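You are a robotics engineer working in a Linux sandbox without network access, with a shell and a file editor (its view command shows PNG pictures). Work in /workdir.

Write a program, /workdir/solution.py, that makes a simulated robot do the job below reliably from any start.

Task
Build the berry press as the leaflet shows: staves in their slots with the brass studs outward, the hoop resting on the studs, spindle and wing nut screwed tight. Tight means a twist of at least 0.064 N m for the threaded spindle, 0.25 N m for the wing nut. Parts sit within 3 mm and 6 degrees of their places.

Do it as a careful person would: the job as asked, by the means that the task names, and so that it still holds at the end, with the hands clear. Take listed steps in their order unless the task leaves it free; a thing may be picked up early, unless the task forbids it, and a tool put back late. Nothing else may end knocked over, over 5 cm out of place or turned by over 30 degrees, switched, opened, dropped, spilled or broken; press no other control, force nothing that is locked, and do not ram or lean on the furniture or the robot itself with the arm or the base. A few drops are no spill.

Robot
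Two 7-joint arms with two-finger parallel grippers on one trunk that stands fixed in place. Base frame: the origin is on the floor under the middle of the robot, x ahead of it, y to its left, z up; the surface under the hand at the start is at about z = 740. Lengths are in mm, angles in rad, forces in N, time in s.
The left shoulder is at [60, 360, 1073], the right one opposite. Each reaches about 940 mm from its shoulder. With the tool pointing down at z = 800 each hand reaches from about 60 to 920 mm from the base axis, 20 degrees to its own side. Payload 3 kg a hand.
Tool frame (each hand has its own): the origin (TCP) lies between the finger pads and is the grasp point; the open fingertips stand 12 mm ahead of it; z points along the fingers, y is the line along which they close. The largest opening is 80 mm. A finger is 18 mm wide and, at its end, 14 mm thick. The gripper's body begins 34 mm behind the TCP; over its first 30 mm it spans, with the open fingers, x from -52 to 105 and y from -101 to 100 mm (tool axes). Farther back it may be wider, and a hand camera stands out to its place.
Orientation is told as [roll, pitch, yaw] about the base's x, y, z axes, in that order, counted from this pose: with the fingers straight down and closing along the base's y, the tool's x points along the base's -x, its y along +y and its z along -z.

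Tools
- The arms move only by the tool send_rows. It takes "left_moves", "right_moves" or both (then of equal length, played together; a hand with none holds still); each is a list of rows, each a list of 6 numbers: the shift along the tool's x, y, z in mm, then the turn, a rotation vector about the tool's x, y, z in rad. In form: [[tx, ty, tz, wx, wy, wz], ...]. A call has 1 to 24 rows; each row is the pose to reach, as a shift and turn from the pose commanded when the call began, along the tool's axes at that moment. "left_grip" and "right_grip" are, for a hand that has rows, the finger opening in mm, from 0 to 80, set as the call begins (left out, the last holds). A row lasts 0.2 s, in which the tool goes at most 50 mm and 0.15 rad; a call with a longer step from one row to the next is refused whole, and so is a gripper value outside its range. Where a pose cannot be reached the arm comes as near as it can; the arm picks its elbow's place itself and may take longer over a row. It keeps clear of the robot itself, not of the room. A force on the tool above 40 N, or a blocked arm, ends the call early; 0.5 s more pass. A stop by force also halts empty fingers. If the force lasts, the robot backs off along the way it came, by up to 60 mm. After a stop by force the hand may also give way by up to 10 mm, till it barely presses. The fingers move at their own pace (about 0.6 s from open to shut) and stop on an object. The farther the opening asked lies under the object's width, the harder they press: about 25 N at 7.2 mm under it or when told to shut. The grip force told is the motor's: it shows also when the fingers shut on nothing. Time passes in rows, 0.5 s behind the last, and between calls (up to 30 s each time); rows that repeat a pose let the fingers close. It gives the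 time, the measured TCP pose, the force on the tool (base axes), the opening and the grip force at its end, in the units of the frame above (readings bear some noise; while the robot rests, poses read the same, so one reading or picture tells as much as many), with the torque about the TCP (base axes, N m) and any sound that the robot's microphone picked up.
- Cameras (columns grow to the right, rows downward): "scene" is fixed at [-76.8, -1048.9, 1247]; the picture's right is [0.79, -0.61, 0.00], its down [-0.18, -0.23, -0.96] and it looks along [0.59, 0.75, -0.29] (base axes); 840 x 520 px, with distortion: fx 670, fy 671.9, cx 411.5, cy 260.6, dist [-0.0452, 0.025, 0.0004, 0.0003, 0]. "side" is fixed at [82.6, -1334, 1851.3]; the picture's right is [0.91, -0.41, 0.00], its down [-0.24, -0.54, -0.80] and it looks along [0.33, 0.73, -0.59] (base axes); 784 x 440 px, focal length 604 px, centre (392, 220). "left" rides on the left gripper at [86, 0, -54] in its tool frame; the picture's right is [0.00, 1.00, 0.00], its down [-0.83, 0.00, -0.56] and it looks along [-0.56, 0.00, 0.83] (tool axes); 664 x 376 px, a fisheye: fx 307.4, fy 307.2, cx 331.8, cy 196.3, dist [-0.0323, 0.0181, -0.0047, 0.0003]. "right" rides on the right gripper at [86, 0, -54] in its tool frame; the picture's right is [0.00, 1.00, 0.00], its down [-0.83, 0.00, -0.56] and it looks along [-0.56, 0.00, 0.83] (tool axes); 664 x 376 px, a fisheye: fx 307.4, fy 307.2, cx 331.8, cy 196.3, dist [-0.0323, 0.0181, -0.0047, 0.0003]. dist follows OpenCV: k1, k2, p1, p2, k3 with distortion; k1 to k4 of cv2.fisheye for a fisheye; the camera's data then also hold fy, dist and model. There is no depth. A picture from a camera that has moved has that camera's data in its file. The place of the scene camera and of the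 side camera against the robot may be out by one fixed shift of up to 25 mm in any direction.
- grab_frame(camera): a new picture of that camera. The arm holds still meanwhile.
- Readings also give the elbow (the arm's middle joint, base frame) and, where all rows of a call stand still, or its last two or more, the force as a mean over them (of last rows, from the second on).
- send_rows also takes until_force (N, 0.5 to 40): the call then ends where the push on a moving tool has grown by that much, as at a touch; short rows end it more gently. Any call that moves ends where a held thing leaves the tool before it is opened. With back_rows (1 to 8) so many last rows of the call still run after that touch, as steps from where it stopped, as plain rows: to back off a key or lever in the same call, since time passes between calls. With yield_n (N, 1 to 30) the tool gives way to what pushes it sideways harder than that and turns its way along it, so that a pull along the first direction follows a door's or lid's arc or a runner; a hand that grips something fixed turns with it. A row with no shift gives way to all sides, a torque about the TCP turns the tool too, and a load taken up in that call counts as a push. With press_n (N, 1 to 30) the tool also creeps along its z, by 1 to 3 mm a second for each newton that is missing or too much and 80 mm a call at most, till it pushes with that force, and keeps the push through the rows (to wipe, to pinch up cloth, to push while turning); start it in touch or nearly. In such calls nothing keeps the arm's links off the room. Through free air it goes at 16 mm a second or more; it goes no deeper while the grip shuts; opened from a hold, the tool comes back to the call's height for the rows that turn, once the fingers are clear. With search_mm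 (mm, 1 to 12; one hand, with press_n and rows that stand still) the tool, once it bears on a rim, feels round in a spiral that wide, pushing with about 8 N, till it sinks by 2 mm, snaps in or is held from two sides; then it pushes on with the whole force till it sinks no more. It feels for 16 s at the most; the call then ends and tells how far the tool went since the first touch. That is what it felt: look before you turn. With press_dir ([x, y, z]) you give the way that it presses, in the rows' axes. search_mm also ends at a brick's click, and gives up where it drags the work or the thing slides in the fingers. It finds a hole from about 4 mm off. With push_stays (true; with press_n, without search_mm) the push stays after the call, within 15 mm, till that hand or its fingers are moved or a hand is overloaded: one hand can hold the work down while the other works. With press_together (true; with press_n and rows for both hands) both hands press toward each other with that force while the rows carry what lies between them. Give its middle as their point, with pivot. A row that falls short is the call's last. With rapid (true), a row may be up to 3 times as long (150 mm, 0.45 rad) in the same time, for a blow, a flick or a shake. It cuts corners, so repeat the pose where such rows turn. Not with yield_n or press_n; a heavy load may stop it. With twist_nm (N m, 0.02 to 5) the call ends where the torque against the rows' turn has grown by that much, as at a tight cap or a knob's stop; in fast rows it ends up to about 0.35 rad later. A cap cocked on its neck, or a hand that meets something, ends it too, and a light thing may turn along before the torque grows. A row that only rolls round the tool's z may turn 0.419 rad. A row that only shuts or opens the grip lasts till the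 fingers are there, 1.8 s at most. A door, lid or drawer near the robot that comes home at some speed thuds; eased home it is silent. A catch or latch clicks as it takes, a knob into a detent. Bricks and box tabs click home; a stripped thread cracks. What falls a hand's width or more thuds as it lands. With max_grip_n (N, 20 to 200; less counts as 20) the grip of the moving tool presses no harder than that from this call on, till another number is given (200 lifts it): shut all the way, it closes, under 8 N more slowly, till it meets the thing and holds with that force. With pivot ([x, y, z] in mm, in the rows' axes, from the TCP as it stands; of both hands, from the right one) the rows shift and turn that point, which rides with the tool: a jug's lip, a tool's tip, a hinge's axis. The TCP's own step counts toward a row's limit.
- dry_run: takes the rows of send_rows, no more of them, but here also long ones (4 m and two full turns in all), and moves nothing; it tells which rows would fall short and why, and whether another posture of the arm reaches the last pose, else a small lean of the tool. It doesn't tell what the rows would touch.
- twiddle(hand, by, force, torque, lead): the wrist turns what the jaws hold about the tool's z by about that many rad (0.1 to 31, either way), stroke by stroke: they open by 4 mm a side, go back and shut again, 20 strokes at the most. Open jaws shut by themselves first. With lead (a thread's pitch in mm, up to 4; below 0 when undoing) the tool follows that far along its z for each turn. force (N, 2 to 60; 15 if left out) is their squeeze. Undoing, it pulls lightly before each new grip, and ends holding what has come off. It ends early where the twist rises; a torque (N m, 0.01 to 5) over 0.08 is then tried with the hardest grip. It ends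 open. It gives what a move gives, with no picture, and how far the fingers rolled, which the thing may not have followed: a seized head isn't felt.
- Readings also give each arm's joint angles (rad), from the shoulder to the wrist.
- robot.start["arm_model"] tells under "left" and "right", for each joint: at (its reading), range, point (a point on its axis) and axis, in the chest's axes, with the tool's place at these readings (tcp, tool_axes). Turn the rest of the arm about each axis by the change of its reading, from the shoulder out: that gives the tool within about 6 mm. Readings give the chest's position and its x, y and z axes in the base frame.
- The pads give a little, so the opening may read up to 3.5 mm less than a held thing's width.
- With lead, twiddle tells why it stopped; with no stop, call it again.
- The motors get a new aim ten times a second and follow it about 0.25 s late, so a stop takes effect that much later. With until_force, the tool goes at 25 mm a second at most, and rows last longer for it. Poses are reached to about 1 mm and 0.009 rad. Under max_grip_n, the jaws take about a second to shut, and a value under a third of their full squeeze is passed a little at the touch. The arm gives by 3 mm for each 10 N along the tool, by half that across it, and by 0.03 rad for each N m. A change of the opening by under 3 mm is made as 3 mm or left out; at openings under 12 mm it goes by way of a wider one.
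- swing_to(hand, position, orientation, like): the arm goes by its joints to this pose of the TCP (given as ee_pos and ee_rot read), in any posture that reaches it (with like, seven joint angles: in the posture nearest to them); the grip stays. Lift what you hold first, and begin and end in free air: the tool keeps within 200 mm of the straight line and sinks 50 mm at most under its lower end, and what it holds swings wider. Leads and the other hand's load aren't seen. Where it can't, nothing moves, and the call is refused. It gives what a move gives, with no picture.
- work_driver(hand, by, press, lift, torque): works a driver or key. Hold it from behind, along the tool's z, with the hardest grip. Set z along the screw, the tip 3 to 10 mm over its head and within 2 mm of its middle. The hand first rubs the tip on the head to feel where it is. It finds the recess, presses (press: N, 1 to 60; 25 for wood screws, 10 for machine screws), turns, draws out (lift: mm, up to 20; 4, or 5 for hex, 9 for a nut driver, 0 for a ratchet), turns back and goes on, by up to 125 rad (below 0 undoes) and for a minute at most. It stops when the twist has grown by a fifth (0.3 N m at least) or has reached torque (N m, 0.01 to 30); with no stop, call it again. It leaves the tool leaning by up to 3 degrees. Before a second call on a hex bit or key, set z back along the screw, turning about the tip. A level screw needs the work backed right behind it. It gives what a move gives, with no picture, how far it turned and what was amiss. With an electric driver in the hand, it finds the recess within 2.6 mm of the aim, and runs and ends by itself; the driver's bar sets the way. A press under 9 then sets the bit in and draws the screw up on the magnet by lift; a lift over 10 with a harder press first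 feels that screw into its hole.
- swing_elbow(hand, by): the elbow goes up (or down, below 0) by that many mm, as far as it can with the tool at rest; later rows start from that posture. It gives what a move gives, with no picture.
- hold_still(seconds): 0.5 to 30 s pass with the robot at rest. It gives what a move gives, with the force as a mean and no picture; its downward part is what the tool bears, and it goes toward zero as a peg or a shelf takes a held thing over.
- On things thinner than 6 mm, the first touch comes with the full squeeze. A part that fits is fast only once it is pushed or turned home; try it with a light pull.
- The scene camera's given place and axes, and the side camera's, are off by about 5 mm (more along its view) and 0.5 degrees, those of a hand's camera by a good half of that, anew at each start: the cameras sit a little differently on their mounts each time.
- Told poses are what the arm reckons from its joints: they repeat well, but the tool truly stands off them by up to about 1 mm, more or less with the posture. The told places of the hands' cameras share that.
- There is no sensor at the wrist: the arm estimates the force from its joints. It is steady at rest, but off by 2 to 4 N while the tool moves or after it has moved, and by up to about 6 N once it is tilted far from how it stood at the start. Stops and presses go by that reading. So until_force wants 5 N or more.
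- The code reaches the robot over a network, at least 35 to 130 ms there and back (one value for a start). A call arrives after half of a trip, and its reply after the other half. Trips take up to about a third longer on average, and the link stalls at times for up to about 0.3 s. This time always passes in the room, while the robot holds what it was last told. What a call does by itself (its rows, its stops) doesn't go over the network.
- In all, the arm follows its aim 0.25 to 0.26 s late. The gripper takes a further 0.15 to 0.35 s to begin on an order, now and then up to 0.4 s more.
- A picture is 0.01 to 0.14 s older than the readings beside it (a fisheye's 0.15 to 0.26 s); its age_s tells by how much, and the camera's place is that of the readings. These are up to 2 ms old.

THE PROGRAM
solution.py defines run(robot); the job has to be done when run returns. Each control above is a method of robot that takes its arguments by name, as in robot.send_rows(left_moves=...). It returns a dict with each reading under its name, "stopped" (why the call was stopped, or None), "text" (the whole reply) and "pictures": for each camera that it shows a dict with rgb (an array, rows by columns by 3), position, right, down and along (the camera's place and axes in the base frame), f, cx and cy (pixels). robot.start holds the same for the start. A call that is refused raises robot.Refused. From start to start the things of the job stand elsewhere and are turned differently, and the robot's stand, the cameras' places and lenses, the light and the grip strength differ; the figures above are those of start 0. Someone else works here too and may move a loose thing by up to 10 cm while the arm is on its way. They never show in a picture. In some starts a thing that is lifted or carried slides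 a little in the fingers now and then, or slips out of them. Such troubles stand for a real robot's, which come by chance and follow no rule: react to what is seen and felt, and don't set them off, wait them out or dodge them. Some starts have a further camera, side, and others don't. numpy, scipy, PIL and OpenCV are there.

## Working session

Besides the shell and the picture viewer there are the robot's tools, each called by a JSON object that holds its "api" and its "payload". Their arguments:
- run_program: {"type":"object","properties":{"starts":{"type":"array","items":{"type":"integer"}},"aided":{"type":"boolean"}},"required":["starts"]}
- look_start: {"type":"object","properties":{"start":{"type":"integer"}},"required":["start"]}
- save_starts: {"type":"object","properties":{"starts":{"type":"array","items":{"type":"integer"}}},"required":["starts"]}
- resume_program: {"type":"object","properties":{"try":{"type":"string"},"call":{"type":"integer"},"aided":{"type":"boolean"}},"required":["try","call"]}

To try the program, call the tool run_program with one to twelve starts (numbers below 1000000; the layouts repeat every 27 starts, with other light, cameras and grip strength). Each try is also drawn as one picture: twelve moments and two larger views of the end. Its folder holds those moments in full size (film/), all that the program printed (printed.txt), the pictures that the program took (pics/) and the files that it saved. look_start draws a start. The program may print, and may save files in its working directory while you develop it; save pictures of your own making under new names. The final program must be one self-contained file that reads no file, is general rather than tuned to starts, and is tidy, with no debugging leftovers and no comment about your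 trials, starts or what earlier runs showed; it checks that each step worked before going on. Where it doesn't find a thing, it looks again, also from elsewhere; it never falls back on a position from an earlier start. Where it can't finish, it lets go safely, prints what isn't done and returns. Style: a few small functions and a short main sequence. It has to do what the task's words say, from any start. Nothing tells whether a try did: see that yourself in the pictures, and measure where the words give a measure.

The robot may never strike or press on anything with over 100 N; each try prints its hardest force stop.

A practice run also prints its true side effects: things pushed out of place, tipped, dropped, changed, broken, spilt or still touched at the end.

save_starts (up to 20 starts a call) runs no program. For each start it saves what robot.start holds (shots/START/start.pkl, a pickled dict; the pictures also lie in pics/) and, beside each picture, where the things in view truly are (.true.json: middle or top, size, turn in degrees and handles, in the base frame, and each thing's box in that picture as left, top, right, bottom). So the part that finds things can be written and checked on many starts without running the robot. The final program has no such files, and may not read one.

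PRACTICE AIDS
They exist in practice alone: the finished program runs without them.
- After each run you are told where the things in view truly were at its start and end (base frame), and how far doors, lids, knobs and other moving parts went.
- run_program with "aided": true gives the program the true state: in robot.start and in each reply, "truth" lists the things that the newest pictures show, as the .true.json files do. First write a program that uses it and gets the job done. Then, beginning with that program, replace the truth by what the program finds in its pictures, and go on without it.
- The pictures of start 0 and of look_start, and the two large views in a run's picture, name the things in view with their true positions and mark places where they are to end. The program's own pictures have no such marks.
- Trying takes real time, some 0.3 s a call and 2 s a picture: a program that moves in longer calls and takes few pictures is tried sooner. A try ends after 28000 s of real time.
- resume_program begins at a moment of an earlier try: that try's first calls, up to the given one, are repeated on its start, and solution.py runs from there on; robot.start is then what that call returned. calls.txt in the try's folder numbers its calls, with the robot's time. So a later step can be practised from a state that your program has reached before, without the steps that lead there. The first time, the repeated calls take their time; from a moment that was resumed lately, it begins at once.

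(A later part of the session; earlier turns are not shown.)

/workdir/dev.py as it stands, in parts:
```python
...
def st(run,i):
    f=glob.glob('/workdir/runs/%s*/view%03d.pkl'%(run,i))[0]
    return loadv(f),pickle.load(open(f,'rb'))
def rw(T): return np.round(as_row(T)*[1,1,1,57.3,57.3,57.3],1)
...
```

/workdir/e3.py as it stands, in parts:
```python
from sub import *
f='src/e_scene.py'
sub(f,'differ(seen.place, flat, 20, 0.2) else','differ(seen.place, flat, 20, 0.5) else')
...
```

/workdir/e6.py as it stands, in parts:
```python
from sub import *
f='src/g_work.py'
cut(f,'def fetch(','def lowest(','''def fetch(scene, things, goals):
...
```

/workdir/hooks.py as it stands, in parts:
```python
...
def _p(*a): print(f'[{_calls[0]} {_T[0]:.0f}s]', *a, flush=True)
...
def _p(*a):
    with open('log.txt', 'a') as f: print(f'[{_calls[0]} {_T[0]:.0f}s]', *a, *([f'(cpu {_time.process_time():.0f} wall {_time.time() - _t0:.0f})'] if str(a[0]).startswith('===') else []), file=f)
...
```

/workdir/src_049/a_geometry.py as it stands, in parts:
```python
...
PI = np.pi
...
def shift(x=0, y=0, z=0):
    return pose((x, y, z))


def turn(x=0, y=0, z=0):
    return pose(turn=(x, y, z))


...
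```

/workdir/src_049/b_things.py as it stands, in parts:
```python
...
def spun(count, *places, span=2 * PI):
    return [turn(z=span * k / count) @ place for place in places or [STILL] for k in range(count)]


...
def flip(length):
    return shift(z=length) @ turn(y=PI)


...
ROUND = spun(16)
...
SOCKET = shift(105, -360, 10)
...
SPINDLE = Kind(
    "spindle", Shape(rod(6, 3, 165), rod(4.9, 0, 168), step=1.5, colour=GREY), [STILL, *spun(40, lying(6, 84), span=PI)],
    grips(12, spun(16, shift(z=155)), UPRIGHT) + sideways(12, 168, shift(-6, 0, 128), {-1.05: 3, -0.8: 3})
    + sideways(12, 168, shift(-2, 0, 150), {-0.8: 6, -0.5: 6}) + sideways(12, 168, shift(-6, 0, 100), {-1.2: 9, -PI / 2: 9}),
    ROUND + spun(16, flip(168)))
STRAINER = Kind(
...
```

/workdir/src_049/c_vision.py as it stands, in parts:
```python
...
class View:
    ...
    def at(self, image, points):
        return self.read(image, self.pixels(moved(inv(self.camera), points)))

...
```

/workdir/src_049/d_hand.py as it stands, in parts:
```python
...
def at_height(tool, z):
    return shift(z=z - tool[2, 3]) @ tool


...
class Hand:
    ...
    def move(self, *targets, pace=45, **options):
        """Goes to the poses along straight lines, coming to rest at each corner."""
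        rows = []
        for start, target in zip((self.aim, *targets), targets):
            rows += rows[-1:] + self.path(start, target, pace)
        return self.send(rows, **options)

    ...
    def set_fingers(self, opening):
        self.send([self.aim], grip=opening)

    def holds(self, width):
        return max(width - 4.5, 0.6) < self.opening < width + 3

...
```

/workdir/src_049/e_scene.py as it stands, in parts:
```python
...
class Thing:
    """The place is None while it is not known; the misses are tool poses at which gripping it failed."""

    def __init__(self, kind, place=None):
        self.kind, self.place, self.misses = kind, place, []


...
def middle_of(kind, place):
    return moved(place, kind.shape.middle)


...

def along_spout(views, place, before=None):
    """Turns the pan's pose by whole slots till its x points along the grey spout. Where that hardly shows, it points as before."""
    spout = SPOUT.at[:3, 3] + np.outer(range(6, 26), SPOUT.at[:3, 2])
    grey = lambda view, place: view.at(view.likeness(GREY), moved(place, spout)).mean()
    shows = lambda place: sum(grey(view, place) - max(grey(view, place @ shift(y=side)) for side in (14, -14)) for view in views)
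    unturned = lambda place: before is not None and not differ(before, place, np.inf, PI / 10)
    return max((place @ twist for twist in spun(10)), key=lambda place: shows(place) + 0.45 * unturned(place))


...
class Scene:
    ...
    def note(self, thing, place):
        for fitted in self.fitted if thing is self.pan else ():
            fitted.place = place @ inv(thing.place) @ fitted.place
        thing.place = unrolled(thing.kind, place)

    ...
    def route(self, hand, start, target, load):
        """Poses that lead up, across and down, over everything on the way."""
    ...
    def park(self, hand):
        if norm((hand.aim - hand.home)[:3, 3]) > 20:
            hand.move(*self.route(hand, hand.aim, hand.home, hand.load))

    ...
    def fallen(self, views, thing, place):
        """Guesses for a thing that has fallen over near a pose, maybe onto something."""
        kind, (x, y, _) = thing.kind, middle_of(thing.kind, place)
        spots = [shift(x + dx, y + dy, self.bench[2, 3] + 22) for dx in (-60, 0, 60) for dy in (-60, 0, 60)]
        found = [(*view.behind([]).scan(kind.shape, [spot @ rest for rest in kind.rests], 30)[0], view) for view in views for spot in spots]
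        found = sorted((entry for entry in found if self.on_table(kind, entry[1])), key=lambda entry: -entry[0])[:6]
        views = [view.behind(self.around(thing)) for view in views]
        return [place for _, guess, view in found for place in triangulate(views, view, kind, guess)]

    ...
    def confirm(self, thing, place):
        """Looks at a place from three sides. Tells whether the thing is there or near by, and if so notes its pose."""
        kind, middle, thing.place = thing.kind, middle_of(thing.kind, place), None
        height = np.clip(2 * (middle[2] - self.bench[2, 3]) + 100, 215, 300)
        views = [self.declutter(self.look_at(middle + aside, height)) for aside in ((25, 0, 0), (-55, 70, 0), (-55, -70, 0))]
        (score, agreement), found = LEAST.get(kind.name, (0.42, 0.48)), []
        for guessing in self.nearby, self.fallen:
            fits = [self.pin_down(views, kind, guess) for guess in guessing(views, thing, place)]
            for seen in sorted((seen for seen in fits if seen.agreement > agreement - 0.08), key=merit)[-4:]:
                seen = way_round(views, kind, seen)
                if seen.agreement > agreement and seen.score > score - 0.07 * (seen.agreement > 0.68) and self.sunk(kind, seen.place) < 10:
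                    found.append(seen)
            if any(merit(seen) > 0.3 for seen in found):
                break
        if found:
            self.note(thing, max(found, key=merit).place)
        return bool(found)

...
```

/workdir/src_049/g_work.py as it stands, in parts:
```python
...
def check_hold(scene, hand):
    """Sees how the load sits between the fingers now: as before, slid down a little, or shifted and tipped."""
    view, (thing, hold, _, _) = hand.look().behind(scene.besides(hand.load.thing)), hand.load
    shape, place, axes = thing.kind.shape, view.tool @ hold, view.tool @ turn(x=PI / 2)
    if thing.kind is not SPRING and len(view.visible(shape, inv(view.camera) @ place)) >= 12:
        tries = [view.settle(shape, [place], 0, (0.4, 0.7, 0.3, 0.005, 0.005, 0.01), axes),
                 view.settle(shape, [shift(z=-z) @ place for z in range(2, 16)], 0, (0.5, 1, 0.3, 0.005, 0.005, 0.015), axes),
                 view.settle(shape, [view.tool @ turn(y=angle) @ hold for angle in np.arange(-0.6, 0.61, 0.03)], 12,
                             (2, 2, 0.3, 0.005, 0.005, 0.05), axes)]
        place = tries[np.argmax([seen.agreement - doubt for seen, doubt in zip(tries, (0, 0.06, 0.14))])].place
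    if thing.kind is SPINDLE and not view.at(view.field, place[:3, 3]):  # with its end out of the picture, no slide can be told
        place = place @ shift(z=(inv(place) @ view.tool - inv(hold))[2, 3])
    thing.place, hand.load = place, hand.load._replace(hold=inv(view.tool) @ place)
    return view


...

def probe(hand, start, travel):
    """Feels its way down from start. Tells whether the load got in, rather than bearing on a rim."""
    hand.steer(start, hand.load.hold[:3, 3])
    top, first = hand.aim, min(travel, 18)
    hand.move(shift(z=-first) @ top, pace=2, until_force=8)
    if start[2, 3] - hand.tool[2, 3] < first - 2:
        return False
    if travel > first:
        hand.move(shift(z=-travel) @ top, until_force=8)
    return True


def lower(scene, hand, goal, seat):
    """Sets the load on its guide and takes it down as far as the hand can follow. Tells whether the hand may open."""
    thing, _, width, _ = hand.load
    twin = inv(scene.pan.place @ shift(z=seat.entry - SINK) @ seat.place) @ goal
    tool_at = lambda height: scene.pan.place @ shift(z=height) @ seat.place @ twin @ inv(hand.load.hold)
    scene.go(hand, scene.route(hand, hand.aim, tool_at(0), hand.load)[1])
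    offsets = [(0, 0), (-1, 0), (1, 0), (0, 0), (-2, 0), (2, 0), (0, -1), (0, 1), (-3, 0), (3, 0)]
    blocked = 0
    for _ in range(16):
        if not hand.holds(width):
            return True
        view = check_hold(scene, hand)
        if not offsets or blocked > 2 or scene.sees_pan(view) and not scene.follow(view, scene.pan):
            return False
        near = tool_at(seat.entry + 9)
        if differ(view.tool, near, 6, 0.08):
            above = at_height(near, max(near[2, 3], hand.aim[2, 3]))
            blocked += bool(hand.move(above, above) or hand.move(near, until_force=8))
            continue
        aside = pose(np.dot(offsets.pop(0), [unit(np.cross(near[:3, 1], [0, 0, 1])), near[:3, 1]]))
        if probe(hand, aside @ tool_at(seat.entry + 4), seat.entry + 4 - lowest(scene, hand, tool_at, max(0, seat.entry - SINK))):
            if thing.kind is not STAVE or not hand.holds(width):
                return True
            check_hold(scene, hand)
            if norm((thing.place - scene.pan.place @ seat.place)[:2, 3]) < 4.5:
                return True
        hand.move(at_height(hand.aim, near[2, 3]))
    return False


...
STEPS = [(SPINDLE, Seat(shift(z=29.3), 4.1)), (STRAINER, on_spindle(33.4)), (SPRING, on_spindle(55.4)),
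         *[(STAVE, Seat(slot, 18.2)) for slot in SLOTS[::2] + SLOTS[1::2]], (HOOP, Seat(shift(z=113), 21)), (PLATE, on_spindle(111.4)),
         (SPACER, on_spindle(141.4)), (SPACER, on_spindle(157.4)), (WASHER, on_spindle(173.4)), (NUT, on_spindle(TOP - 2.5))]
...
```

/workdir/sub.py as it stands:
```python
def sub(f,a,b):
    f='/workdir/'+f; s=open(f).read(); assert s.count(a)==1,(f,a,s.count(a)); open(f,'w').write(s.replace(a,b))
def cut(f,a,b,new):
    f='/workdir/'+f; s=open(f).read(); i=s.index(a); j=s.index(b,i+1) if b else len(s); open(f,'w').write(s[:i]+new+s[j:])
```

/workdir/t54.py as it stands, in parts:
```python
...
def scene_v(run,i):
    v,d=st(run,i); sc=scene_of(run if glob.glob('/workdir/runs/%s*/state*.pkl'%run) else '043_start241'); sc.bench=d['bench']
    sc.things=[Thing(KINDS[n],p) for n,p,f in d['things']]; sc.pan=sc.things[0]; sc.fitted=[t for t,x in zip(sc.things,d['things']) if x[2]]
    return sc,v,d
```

View /workdir/v/a.png

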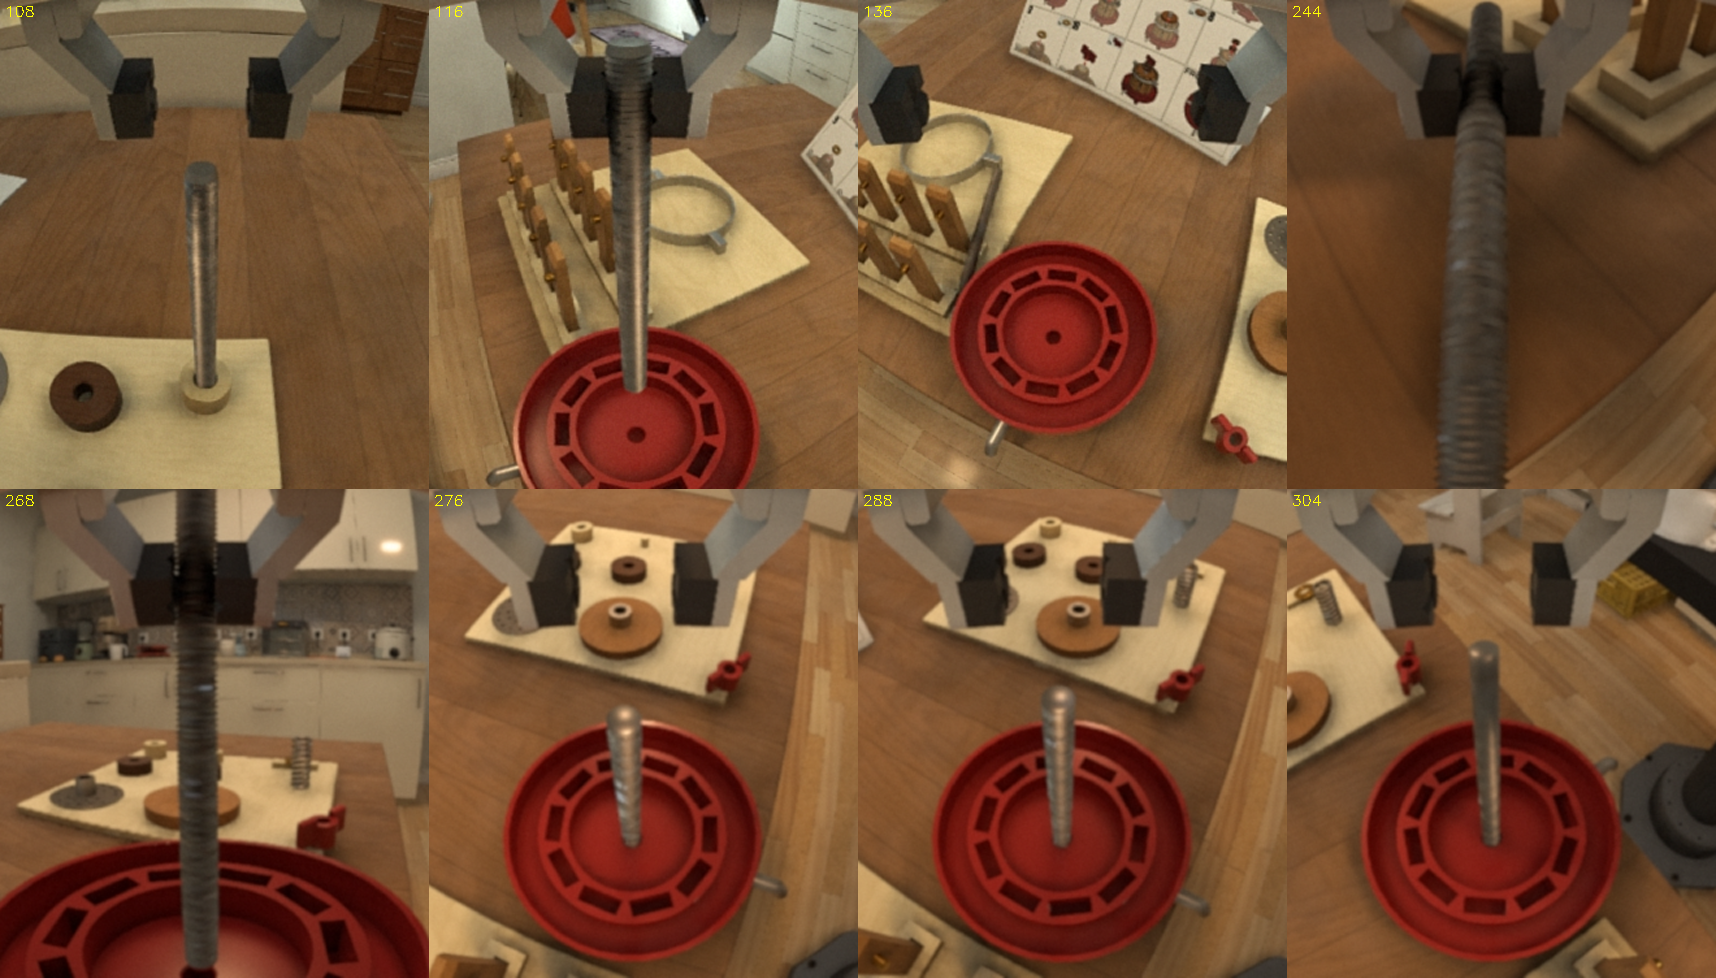

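```bash
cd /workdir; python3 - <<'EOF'
import cv2,glob,numpy as np
ims=[]
for n,(x,y) in ((108,(325,140)),(116,(325,45)),(116,(328,285)),(244,(323,25)),(276,(320,175)),(304,(322,130)),(301,(330,150)),(317,(330,150))):
    f=glob.glob(f'runs/049_start291/pics/{n:03d}_*.png')[0]
    im=cv2.imread(f)[::-1,::-1]; im=cv2.copyMakeBorder(im,50,50,50,50,0); r=35 if n not in (301,317) else 50
    im=im[y+50-r:y+50+r,x+50-r:x+50+r]; im=cv2.resize(im,(420,420),interpolation=cv2.INTER_CUBIC); cv2.putText(im,str(n),(4,16),0,.5,(0,255,255),1); ims.append(im)
cv2.imwrite('v/a.png',np.vstack([np.hstack(ims[:4]),np.hstack(ims[4:])]))
EOF
cat dev.py; cat t54.py; cat t100.py
```

```text
import glob,pickle,json,time,sys
exec(open('/workdir/src/a_geometry.py').read())
import os
for _f in ('b_things','c_vision','d_hand','e_scene','f_plan','g_work'):
    if os.path.exists(f'/workdir/src/{_f}.py'): exec(compile(open(f'/workdir/src/{_f}.py').read(),_f,'exec'))
np.set_printoptions(precision=3,suppress=True,linewidth=170)
def toolof(rep,side):
    T=np.eye(4); T[:3,:3]=Rotation.from_euler('xyz',rep[side+'_ee_rot']).as_matrix()@np.diag([-1.,1,-1]); T[:3,3]=rep[side+'_ee_pos']; return T
def camof(p):
    T=np.eye(4); u,_,vt=np.linalg.svd(np.array([p['right'],p['down'],p['along']],float).T); T[:3,:3]=u@vt; T[:3,3]=p['position']; return T
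def overlay(v,things,size=500,half=None,label=None,rgb=None):
    uv=np.vstack([v.pixels(moved(inv(v.camera)@T,v.visible(s,inv(v.camera)@T)[:,0])) for s,T in things]+[np.zeros((0,2))])
    if not len(uv): uv=np.array([[332.,188]])
    c=(uv.min(0)+uv.max(0))/2; half=half or max((uv.max(0)-uv.min(0)).max()/2+12,25); sc=size/2/half
    M=np.array([[-sc,0,size/2+sc*c[0]],[0,-sc,size/2+sc*c[1]]])
    im=cv2.warpAffine(topic(v),M,(size,size),flags=cv2.INTER_CUBIC)
    for p in uv@M[:,:2].T+M[:,2]: cv2.circle(im,(int(p[0]*16),int(p[1]*16)),14,(0,255,0),-1,cv2.LINE_AA,4)
    if label: cv2.putText(im,label,(4,16),0,.5,(0,0,0),3); cv2.putText(im,label,(4,16),0,.5,(0,255,255),1)
    return im
def topic(v): return (np.clip(v.light*1.7,0,1)**(1/2.2)*255).astype(np.uint8)[:,:,::-1].copy()
def sheet(ims,out='v/a.png',n=3):
    ims=list(ims)
    while len(ims)%n: ims.append(ims[0]*0)
    cv2.imwrite(out,np.vstack([np.hstack(ims[i:i+n]) for i in range(0,len(ims),n)]))
def loadv(f,mount=None):
    d=pickle.load(open(f,'rb')); p=d['picture']; p['rgb']=cv2.imdecode(p['rgb'],1)
    v=View(p,d['tool'],d['opening'],d['mount'] if mount is None else mount,d.get('tint',np.ones(3))); v.pic=p; v.mount=d['mount']; return v
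def truth(s):
    T={}
    for f in glob.glob(f'/workdir/shots/{s%27}/pics/*.true.json'):
        for t in json.load(open(f))['things']: T[(t['name'],tuple(t['centre']))]=t
    return list(T.values())
RUNS={55:'runs/015_start55',**{s:f'runs/016_start{s}' for s in (57,60,61,70,73)}}
def refv(s,i):
    M={(a,b):m for a,b,m in pickle.load(open('/workdir/G.pkl','rb'))[1]}
    return loadv(RUNS[s]+'/view%03d.pkl'%i,M[(s,4 if i<10 else 15)])
def ortho(v,x0,x1,y0,y1,z,res=.5,grid=50):
    X,Y=np.meshgrid(np.arange(x1,x0,-res),np.arange(y1,y0,-res),indexing='ij'); P=np.stack([X,Y,X*0+z],-1)
    uv=v.pixels(moved(inv(v.camera),P)).astype(np.float32); im=cv2.remap(topic(v),uv,None,cv2.INTER_CUBIC)
    for x in range(x0//grid*grid,x1,grid):
        r=int((x1-x)/res); cv2.putText(im,str(x),(0,r),0,.45,(255,255,0),1)
        for y in range(y0//grid*grid,y1,grid): cv2.drawMarker(im,(int((y1-y)/res),r),(255,255,0),0,7)
    for y in range(y0//grid*grid,y1,grid): cv2.putText(im,str(y),(int((y1-y)/res),12),0,.45,(255,255,0),1)
    return im
KINDS={k.name:k for k in (PAN,SPINDLE,STRAINER,SPRING,STAVE,HOOP,PLATE,SPACER,WASHER,NUT)}
def st(run,i):
    f=glob.glob('/workdir/runs/%s*/view%03d.pkl'%(run,i))[0]
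    return loadv(f),pickle.load(open(f,'rb'))
def rw(T): return np.round(as_row(T)*[1,1,1,57.3,57.3,57.3],1)
def fitsof(run):
    f=open(glob.glob('/workdir/runs/%s*/fits.pkl'%run)[0],'rb'); fits=[]
    while True:
        try: fits.append(pickle.load(f))
        except EOFError: return fits
def scene_of(run,call=None):
    f=sorted(glob.glob('/workdir/runs/%s*/state%s.pkl'%(run,'*' if call is None else '%03d'%call)))[-1]; d=pickle.load(open(f,'rb'))
    sc=Scene.__new__(Scene); sc.hands=Hand.__new__(Hand),Hand.__new__(Hand)
    for h,v in zip(sc.hands,d['hands']): vars(h).update(v,robot=None,load=None)
    sc.bench=d['bench']; sc.things=[Thing(KINDS[n],p) for n,p in d['things']]; sc.pan=sc.things[0]; sc.fitted=[sc.things[i] for i in d['fitted']]
    return sc
exec(open('dev.py').read())
def scene_v(run,i):
    v,d=st(run,i); sc=scene_of(run if glob.glob('/workdir/runs/%s*/state*.pkl'%run) else '043_start241'); sc.bench=d['bench']
    sc.things=[Thing(KINDS[n],p) for n,p,f in d['things']]; sc.pan=sc.things[0]; sc.fitted=[t for t,x in zip(sc.things,d['things']) if x[2]]
    return sc,v,d
# replays every logged confirm of some runs with the present code
from t54 import *
import re
L=[]
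W={'047_start262':[92,113],'045_start257':[69,83],'045_start258':[92],'044_start257':[58],'043_start223':[52,126],'043_start246':[26],'045_start218':[90]}
for f in sorted(sum([glob.glob('runs/%s*/log.txt'%r) for r in sys.argv[2:]],[])):
    for l in open(f):
        if m:=re.search(r'CONFIRM v(\d+) (.*?) (True|False) ([\d.]+) ([\d.]+) \[(.*?)\] axis \[(.*?)\] from \[(.*?)\]',l):
            if int(m[1]) in W.get(f.split('/')[1],()): L.append((f.split('/')[1],int(m[1]),m[2],m[3],m[4],m[5],np.array(m[6].split(),float),np.array(m[8].split(),float)))
for run,i,name,ok,s,a,p,frm in L[int(sys.argv[1])::2]:
    sc,v,d=scene_v(run,i); th=[t for t in sc.things if t.kind.name==name and t.place is None]
    th=th[0]; it=iter([st(run,j)[0] for j in (i,i+1,i+2)]); sc.look_at=lambda *a:next(it)
    prev=[t.place for t in known(scene_v(run,i-1)[0].things) if t.kind.name==name and norm(middle_of(t.kind,t.place)-frm)<6]
    place=prev[0] if prev else pose(frm-th.kind.shape.middle)
    got=[]; g=Scene.confirm.__globals__; old=g['way_round']; g['way_round']=lambda *a:(got.append(old(*a)),got[-1])[1]
    t0=time.time(); r=sc.confirm(th,place); g['way_round']=old
    tr=[t for t in d.get('truth') or [] if name.split()[-1] in t['name']]
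    e=min([norm(middle_of(th.kind,th.place)-t['centre']) for t in tr],default=-1) if r else -1
    print(f'{run[:3]}_{run[9:]} v{i} {name[:6]} was {ok[0]} {s}/{a} now {str(r)[0]}',p,'|',' '.join(f'{x.score:.2f}/{x.agreement:.2f}' for x in got[-3:]),(np.round(middle_of(th.kind,th.place)),round(th.place[2,2],2)) if r else '',flush=True)
```

View /workdir/v/a.png

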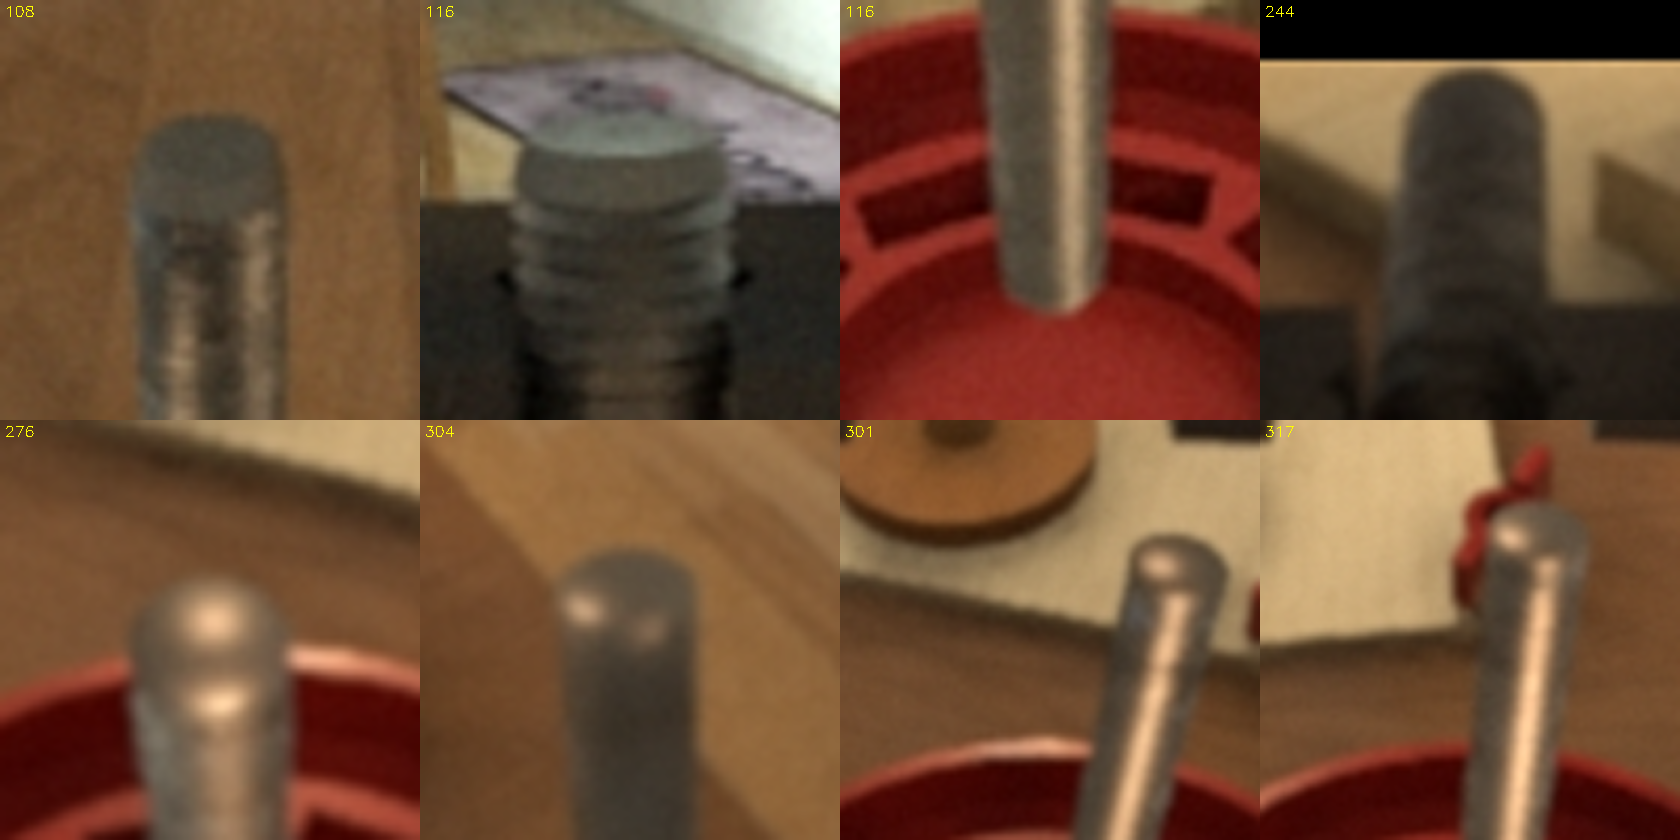

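```bash
cd /workdir && cat force.py; cat sub.py; cat sm.py; cat t89.py | head -40
```

```text
import random
_rnd = random.Random(); _left = [3]; _CHANCE = {}
_go = Scene.go
def _forced(sc, hand, target, grip=None):
    load = hand.load
    if load and load.thing.kind is not PAN and _left[0] and norm((hand.tool @ load.hold - load.origin)[:3, 3]) < 8 and _rnd.random() < _CHANCE.get(load.thing.kind.name, 0):
        _left[0] -= 1; sc.park(sc.hands[hand is sc.hands[0]])
        if load.thing.kind is not STAVE: _CHANCE[load.thing.kind.name] *= .3
        up, across, _ = sc.route(hand, hand.aim, target, load)
        hand.move(shift(z=_rnd.uniform(30, max(40, up[2, 3] - hand.aim[2, 3] - 30))) @ hand.aim)
        _p('  FORCED DROP', load.thing.kind.name, np.round((hand.tool @ load.hold - load.origin)[:3, 3]))
        hand.set_fingers(80); hand.set_fingers(0)
        return 'the held thing left the tool'
    return _go(sc, hand, target, grip)
Scene.go = _forced
_run = run
def run(robot):
    _rnd.seed(int(robot.start['left_ee_pos'][0] * 10))
    if _rnd.random() < _SHARE:
        _p('MODE A'); _left[0] = 7; _CHANCE.update({k: .75 for k in _KINDS}); STEPS[:] = [s for s in STEPS if s[0] not in (STAVE, HOOP)]
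        globals()['screw'] = (lambda old: lambda sc, t, turning, seat: t.kind is NUT or old(sc, t, turning, seat))(screw)
    else:
        _p('MODE B'); _CHANCE.update({'stave': .35, 'hoop': 1}); STEPS[:] = [s for s in STEPS if s[0] in (SPINDLE, STAVE, HOOP)]
        globals()['fit_part'] = (lambda old: lambda sc, ts, seat: (_left.__setitem__(0, 1 if ts[0].kind is HOOP else _left[0]), old(sc, ts, seat))[1])(fit_part)
    _run(robot)
_SHARE = .55
def sub(f,a,b):
    f='/workdir/'+f; s=open(f).read(); assert s.count(a)==1,(f,a,s.count(a)); open(f,'w').write(s.replace(a,b))
def cut(f,a,b,new):
    f='/workdir/'+f; s=open(f).read(); i=s.index(a); j=s.index(b,i+1) if b else len(s); open(f,'w').write(s[:i]+new+s[j:])
# sm.py batch [x] : short account of each try of a batch (N=lines per try)
import sys,glob,re,os
for d in sorted(glob.glob('/workdir/runs/%s*'%sys.argv[1])):
    L=open(d+'/log.txt').read().split('\n') if os.path.exists(d+'/log.txt') else []; s=int(d.split('start')[-1])
    print('##',os.path.basename(d),'layout',s%27,'parts',sum('===' in l for l in L),[l[:60] for l in open(d+'/printed.txt').read().split('\n') if l and not l.startswith('truly')][-1:])
    part=''; n=0; last=None
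    for l in L:
        if '===' in l: part=l.split('=== ')[1].split(' (')[0]
        bad=re.search(r'CONFIRM|FORCED|SET DOWN|STOPOVERS 0|PUSH|False|left the tool|crack|reach|blocked',l) or ('  ! ' in l and not re.search('twid|touch|torque grew|thud',l))
        m=re.search(r'hold v\d+ \S* d \[(.*?)\] \[(.*?)\]',l)
        if m and (max(abs(float(x)) for x in m[1].split())>2.5 or max(abs(float(x)) for x in m[2].split())>3): bad=len(sys.argv)>2
        if bad:
            t=re.sub(r' +',' ',re.sub(r'\[(\d+) \d+s\]',r'\1',l)).replace('. ',' ').replace('.]',']').split(' from ')[0].split(' tilt ')[0]
            if 'SET DOWN' in t: t=' '.join(t.split()[:6])
            key=re.sub(r'[-\d. ]','',t)
            if key==last: continue
            last=key; n+=1
            if n<int(os.environ.get("N",9)): print('  ',part[:4],t[:110])
from dev import *
# offline smoke test of find_pan + calibrate on stored views
for run in ('043_start245','043_start244','045_start217','044_start250'):
    sc=scene_of(run); V=[st(run,i) for i in range(1,30)]
    cal=[i for i,(v,dd) in enumerate(V) if dd['things'][0][1] is not None and abs(v.tool[2,3]-dd['things'][0][1][2,3]-190)<3 and abs(norm((v.tool-dd['things'][0][1])[:2,3])-45)<4][-6:]
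    v,dd=V[cal[0]-1]; sc.things=[Thing(KINDS[n],p) for n,p,f in dd['things']]; sc.pan=sc.things[0]; sc.fitted=[]
    sc.look_at=lambda *a:v; sc.find_pan(sc.pan.place[:3,3]); print(run,'found',rw(sc.pan.place)); sc.go=lambda *a,**k:None
    for h,idx,pad in zip(sc.hands,(cal[:3],cal[3:]),(0,1)):
        it=iter([V[i][0] for i in idx]); h.look=lambda:next(it); h.mount=V[idx[0]][1]['mount']; pv=V[pad][0]; pv.camera=pv.tool@h.mount
        print('  ',sc.calibrate(h,pv),rw(sc.pan.place))
    sc.find_pan(sc.pan.place[:3,3]); print('   again',rw(sc.pan.place))
    sc.pan.place=None; sc.find_pan(np.zeros(3)); print('   fresh',rw(sc.pan.place))
```

```bash
cd /workdir && cat > p1.py <<'EOF'
from sub import *
G='src/g_work.py'; E='src/e_scene.py'; B='src/b_things.py'
sub(G,'''    shape, place, axes = thing.kind.shape, view.tool @ hold, view.tool @ turn(x=PI / 2)
''','''    shape, place, axes = thing.kind.shape, view.tool @ hold, view.tool @ turn(x=PI / 2)
    slide = 0 if thing.kind is SPINDLE else 1  # any turn of its thread would pass for its end
''')
sub(G,"[shift(z=-z) @ place for z in range(2, 16)]","[shift(z=-z * slide) @ place for z in range(2, 16)]")
sub(G,"np.arange(-0.6, 0.61, 0.03)], 12,","np.arange(-0.6, 0.61, 0.03)], 12 * slide,")
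cut(G,"    if thing.kind is SPINDLE and not view.at(","    thing.place, hand.load = place,","")
sub(G,'''def probe(hand, start, travel):''','''def sound(hand, level):
    """Feels how far the spindle has slid between the fingers; level is the tool's pose with its foot in the mouth of the hole."""
    beside = shift(x=-18) @ level
    hand.move(at_height(beside, hand.aim[2, 3]))
    hand.move(shift(z=16) @ beside, until_force=8) or hand.move(shift(z=-6) @ beside, pace=2, until_force=8)
    hand.load = hand.load._replace(hold=hand.load.hold @ shift(z=(beside - hand.tool)[2, 3]))
    hand.move(shift(z=9) @ hand.aim)


def probe(hand, start, travel):''')
sub(G,'''    for _ in range(16):
        if not hand.holds(width):
            return True
        view = check_hold''','''    for attempt in range(16):
        if not hand.holds(width):
            return True
        view = check_hold''')
sub(G,'''        near = tool_at(seat.entry + 9)
''','''        if thing.kind is SPINDLE and attempt == 0:
            sound(hand, tool_at(seat.entry))
        near = tool_at(seat.entry + 9)
''')
sub(B,'''{-1.2: 9, -PI / 2: 9}),
    ROUND + spun(16, flip(168)))''','''{-1.2: 9, -PI / 2: 9}),
    ROUND)''')
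sub(E,'''    """The place is None while it is not known; the misses are tool poses at which gripping it failed."""

    def __init__(self, kind, place=None):
        self.kind, self.place, self.misses = kind, place, []
''','''    """The place is None while it is not known, and was is the last known one; the misses are tool poses at which gripping it failed."""

    def __init__(self, kind, place=None):
        self.kind, self.place, self.was, self.misses = kind, place, place, []
''')
sub(E,'''def along_spout(''','''def foot_first(place, before):
    """The spindle's ends look alike, but only its foot takes the pan's thread. It points as before, or has toppled away from its foot."""
    return min(place, place @ flip(168), key=lambda place: norm((place - before)[:2, 3]) - 100 * place[:3, 2] @ before[:3, 2])


def along_spout(''')
sub(E,'''        kind, middle, thing.place = thing.kind, middle_of(thing.kind, place), None
''','''        kind, middle = thing.kind, middle_of(thing.kind, place)
        thing.was, thing.place = thing.was if thing.place is None else thing.place, None
''')
sub(E,'''            self.note(thing, max(found, key=merit).place)
''','''            place = max(found, key=merit).place
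            self.note(thing, foot_first(place, thing.was) if kind is SPINDLE else place)
''')
sub(E,'''        spots = [shift(x + dx, y + dy, self.bench[2, 3] + 22) for dx in (-60, 0, 60) for dy in (-60, 0, 60)]
''','''        steps = range(-120, 121, 60) if kind is SPINDLE else (-60, 0, 60)
        spots = [shift(x + dx, y + dy, self.bench[2, 3] + 22) for dx in steps for dy in steps]
''')
EOF
python3 p1.py && cat >> hooks.py <<'EOF'
_sound = sound
def sound(h, level):
    old = h.load.hold; _sound(h, level); _p(f'  SOUND {(inv(old) @ h.load.hold)[2, 3]:.1f}')
EOF
cat > spin.py <<'EOF'
import random
_rnd = random.Random(); _todo = []
_go = Scene.go
def _forced(sc, hand, target, grip=None):
    load = hand.load
    if load and load.thing.kind is SPINDLE and _todo and _todo[0] == 'carry':
        _todo.pop(0); sc.park(sc.hands[hand is sc.hands[0]])
        up, across, _ = sc.route(hand, hand.aim, target, load)
        path = hand.path(up, across, 10); hand.move(up, path[int(_rnd.uniform(.15, .8) * len(path))])
        _p('  FORCED DROP', np.round((hand.tool @ load.hold)[:3, 3]))
        hand.set_fingers(80); hand.set_fingers(0)
        return 'the held thing left the tool'
    if load and load.thing.kind is SPINDLE and _todo and _todo[0] == 'slide':
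        _todo.pop(0); d = _rnd.uniform(4, 10); hand.set_fingers(26); hand.move(shift(z=d) @ hand.aim, pace=3); hand.set_fingers(0)
        _p('  FORCED SLIDE %.1f' % d)
    return _go(sc, hand, target, grip)
Scene.go = _forced
_release = release
def release(hand):
    if hand.load.thing.kind is SPINDLE and _todo and _todo[0] == 'rim':
        _todo.pop(0); a = _rnd.uniform(0, 2 * PI); hand.move(shift(z=10) @ hand.aim); hand.move(shift(7 * np.cos(a), 7 * np.sin(a)) @ hand.aim); _p('  FORCED RIM')
    return _release(hand)
_run = run
def run(robot):
    _rnd.seed(int(robot.start['left_ee_pos'][0] * 10))
    mode = _rnd.choice(_MODES); _todo.append(mode); _p('MODE', mode); STEPS[:] = STEPS[:2]
    _run(robot)
_MODES = ['none', 'slide', 'slide', 'carry', 'carry', 'rim']
EOF
./build.sh spin.py; cat > t101.py <<'EOF'
from t54 import *
# smoke: confirm of the spindle on stored views, check_hold on stored views
for run,i in (('044_start259',21),('040_start221',27),('043_start244',18)):
    sc,v,d=scene_v(run,i); th=[t for t in sc.things if t.kind is SPINDLE][0]
    prev=[t for t in scene_v(run,i-1)[0].things if t.kind is SPINDLE][0].place
    th.was=sc.bench@SOCKET
    it=iter([st(run,j)[0] for j in (i,i+1,i+2)]); sc.look_at=lambda *a:next(it)
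    t0=time.time(); print(run,sc.confirm(th,sc.bench@SOCKET),rw(th.place),time.time()-t0)
EOF
python3 t101.py
```

```text
1627 solution.py
044_start259 True [ 855.4 -353.1  751.5   -0.3   -7.7    5.5] 19.994553327560425
040_start221 True [ 878.3 -469.4  751.7    0.2   -9.5    4.5] 17.87833881378174
043_start244 True [ 829.1 -311.8  750.2   -0.     0.    -0.8] 1.4695379734039307
```

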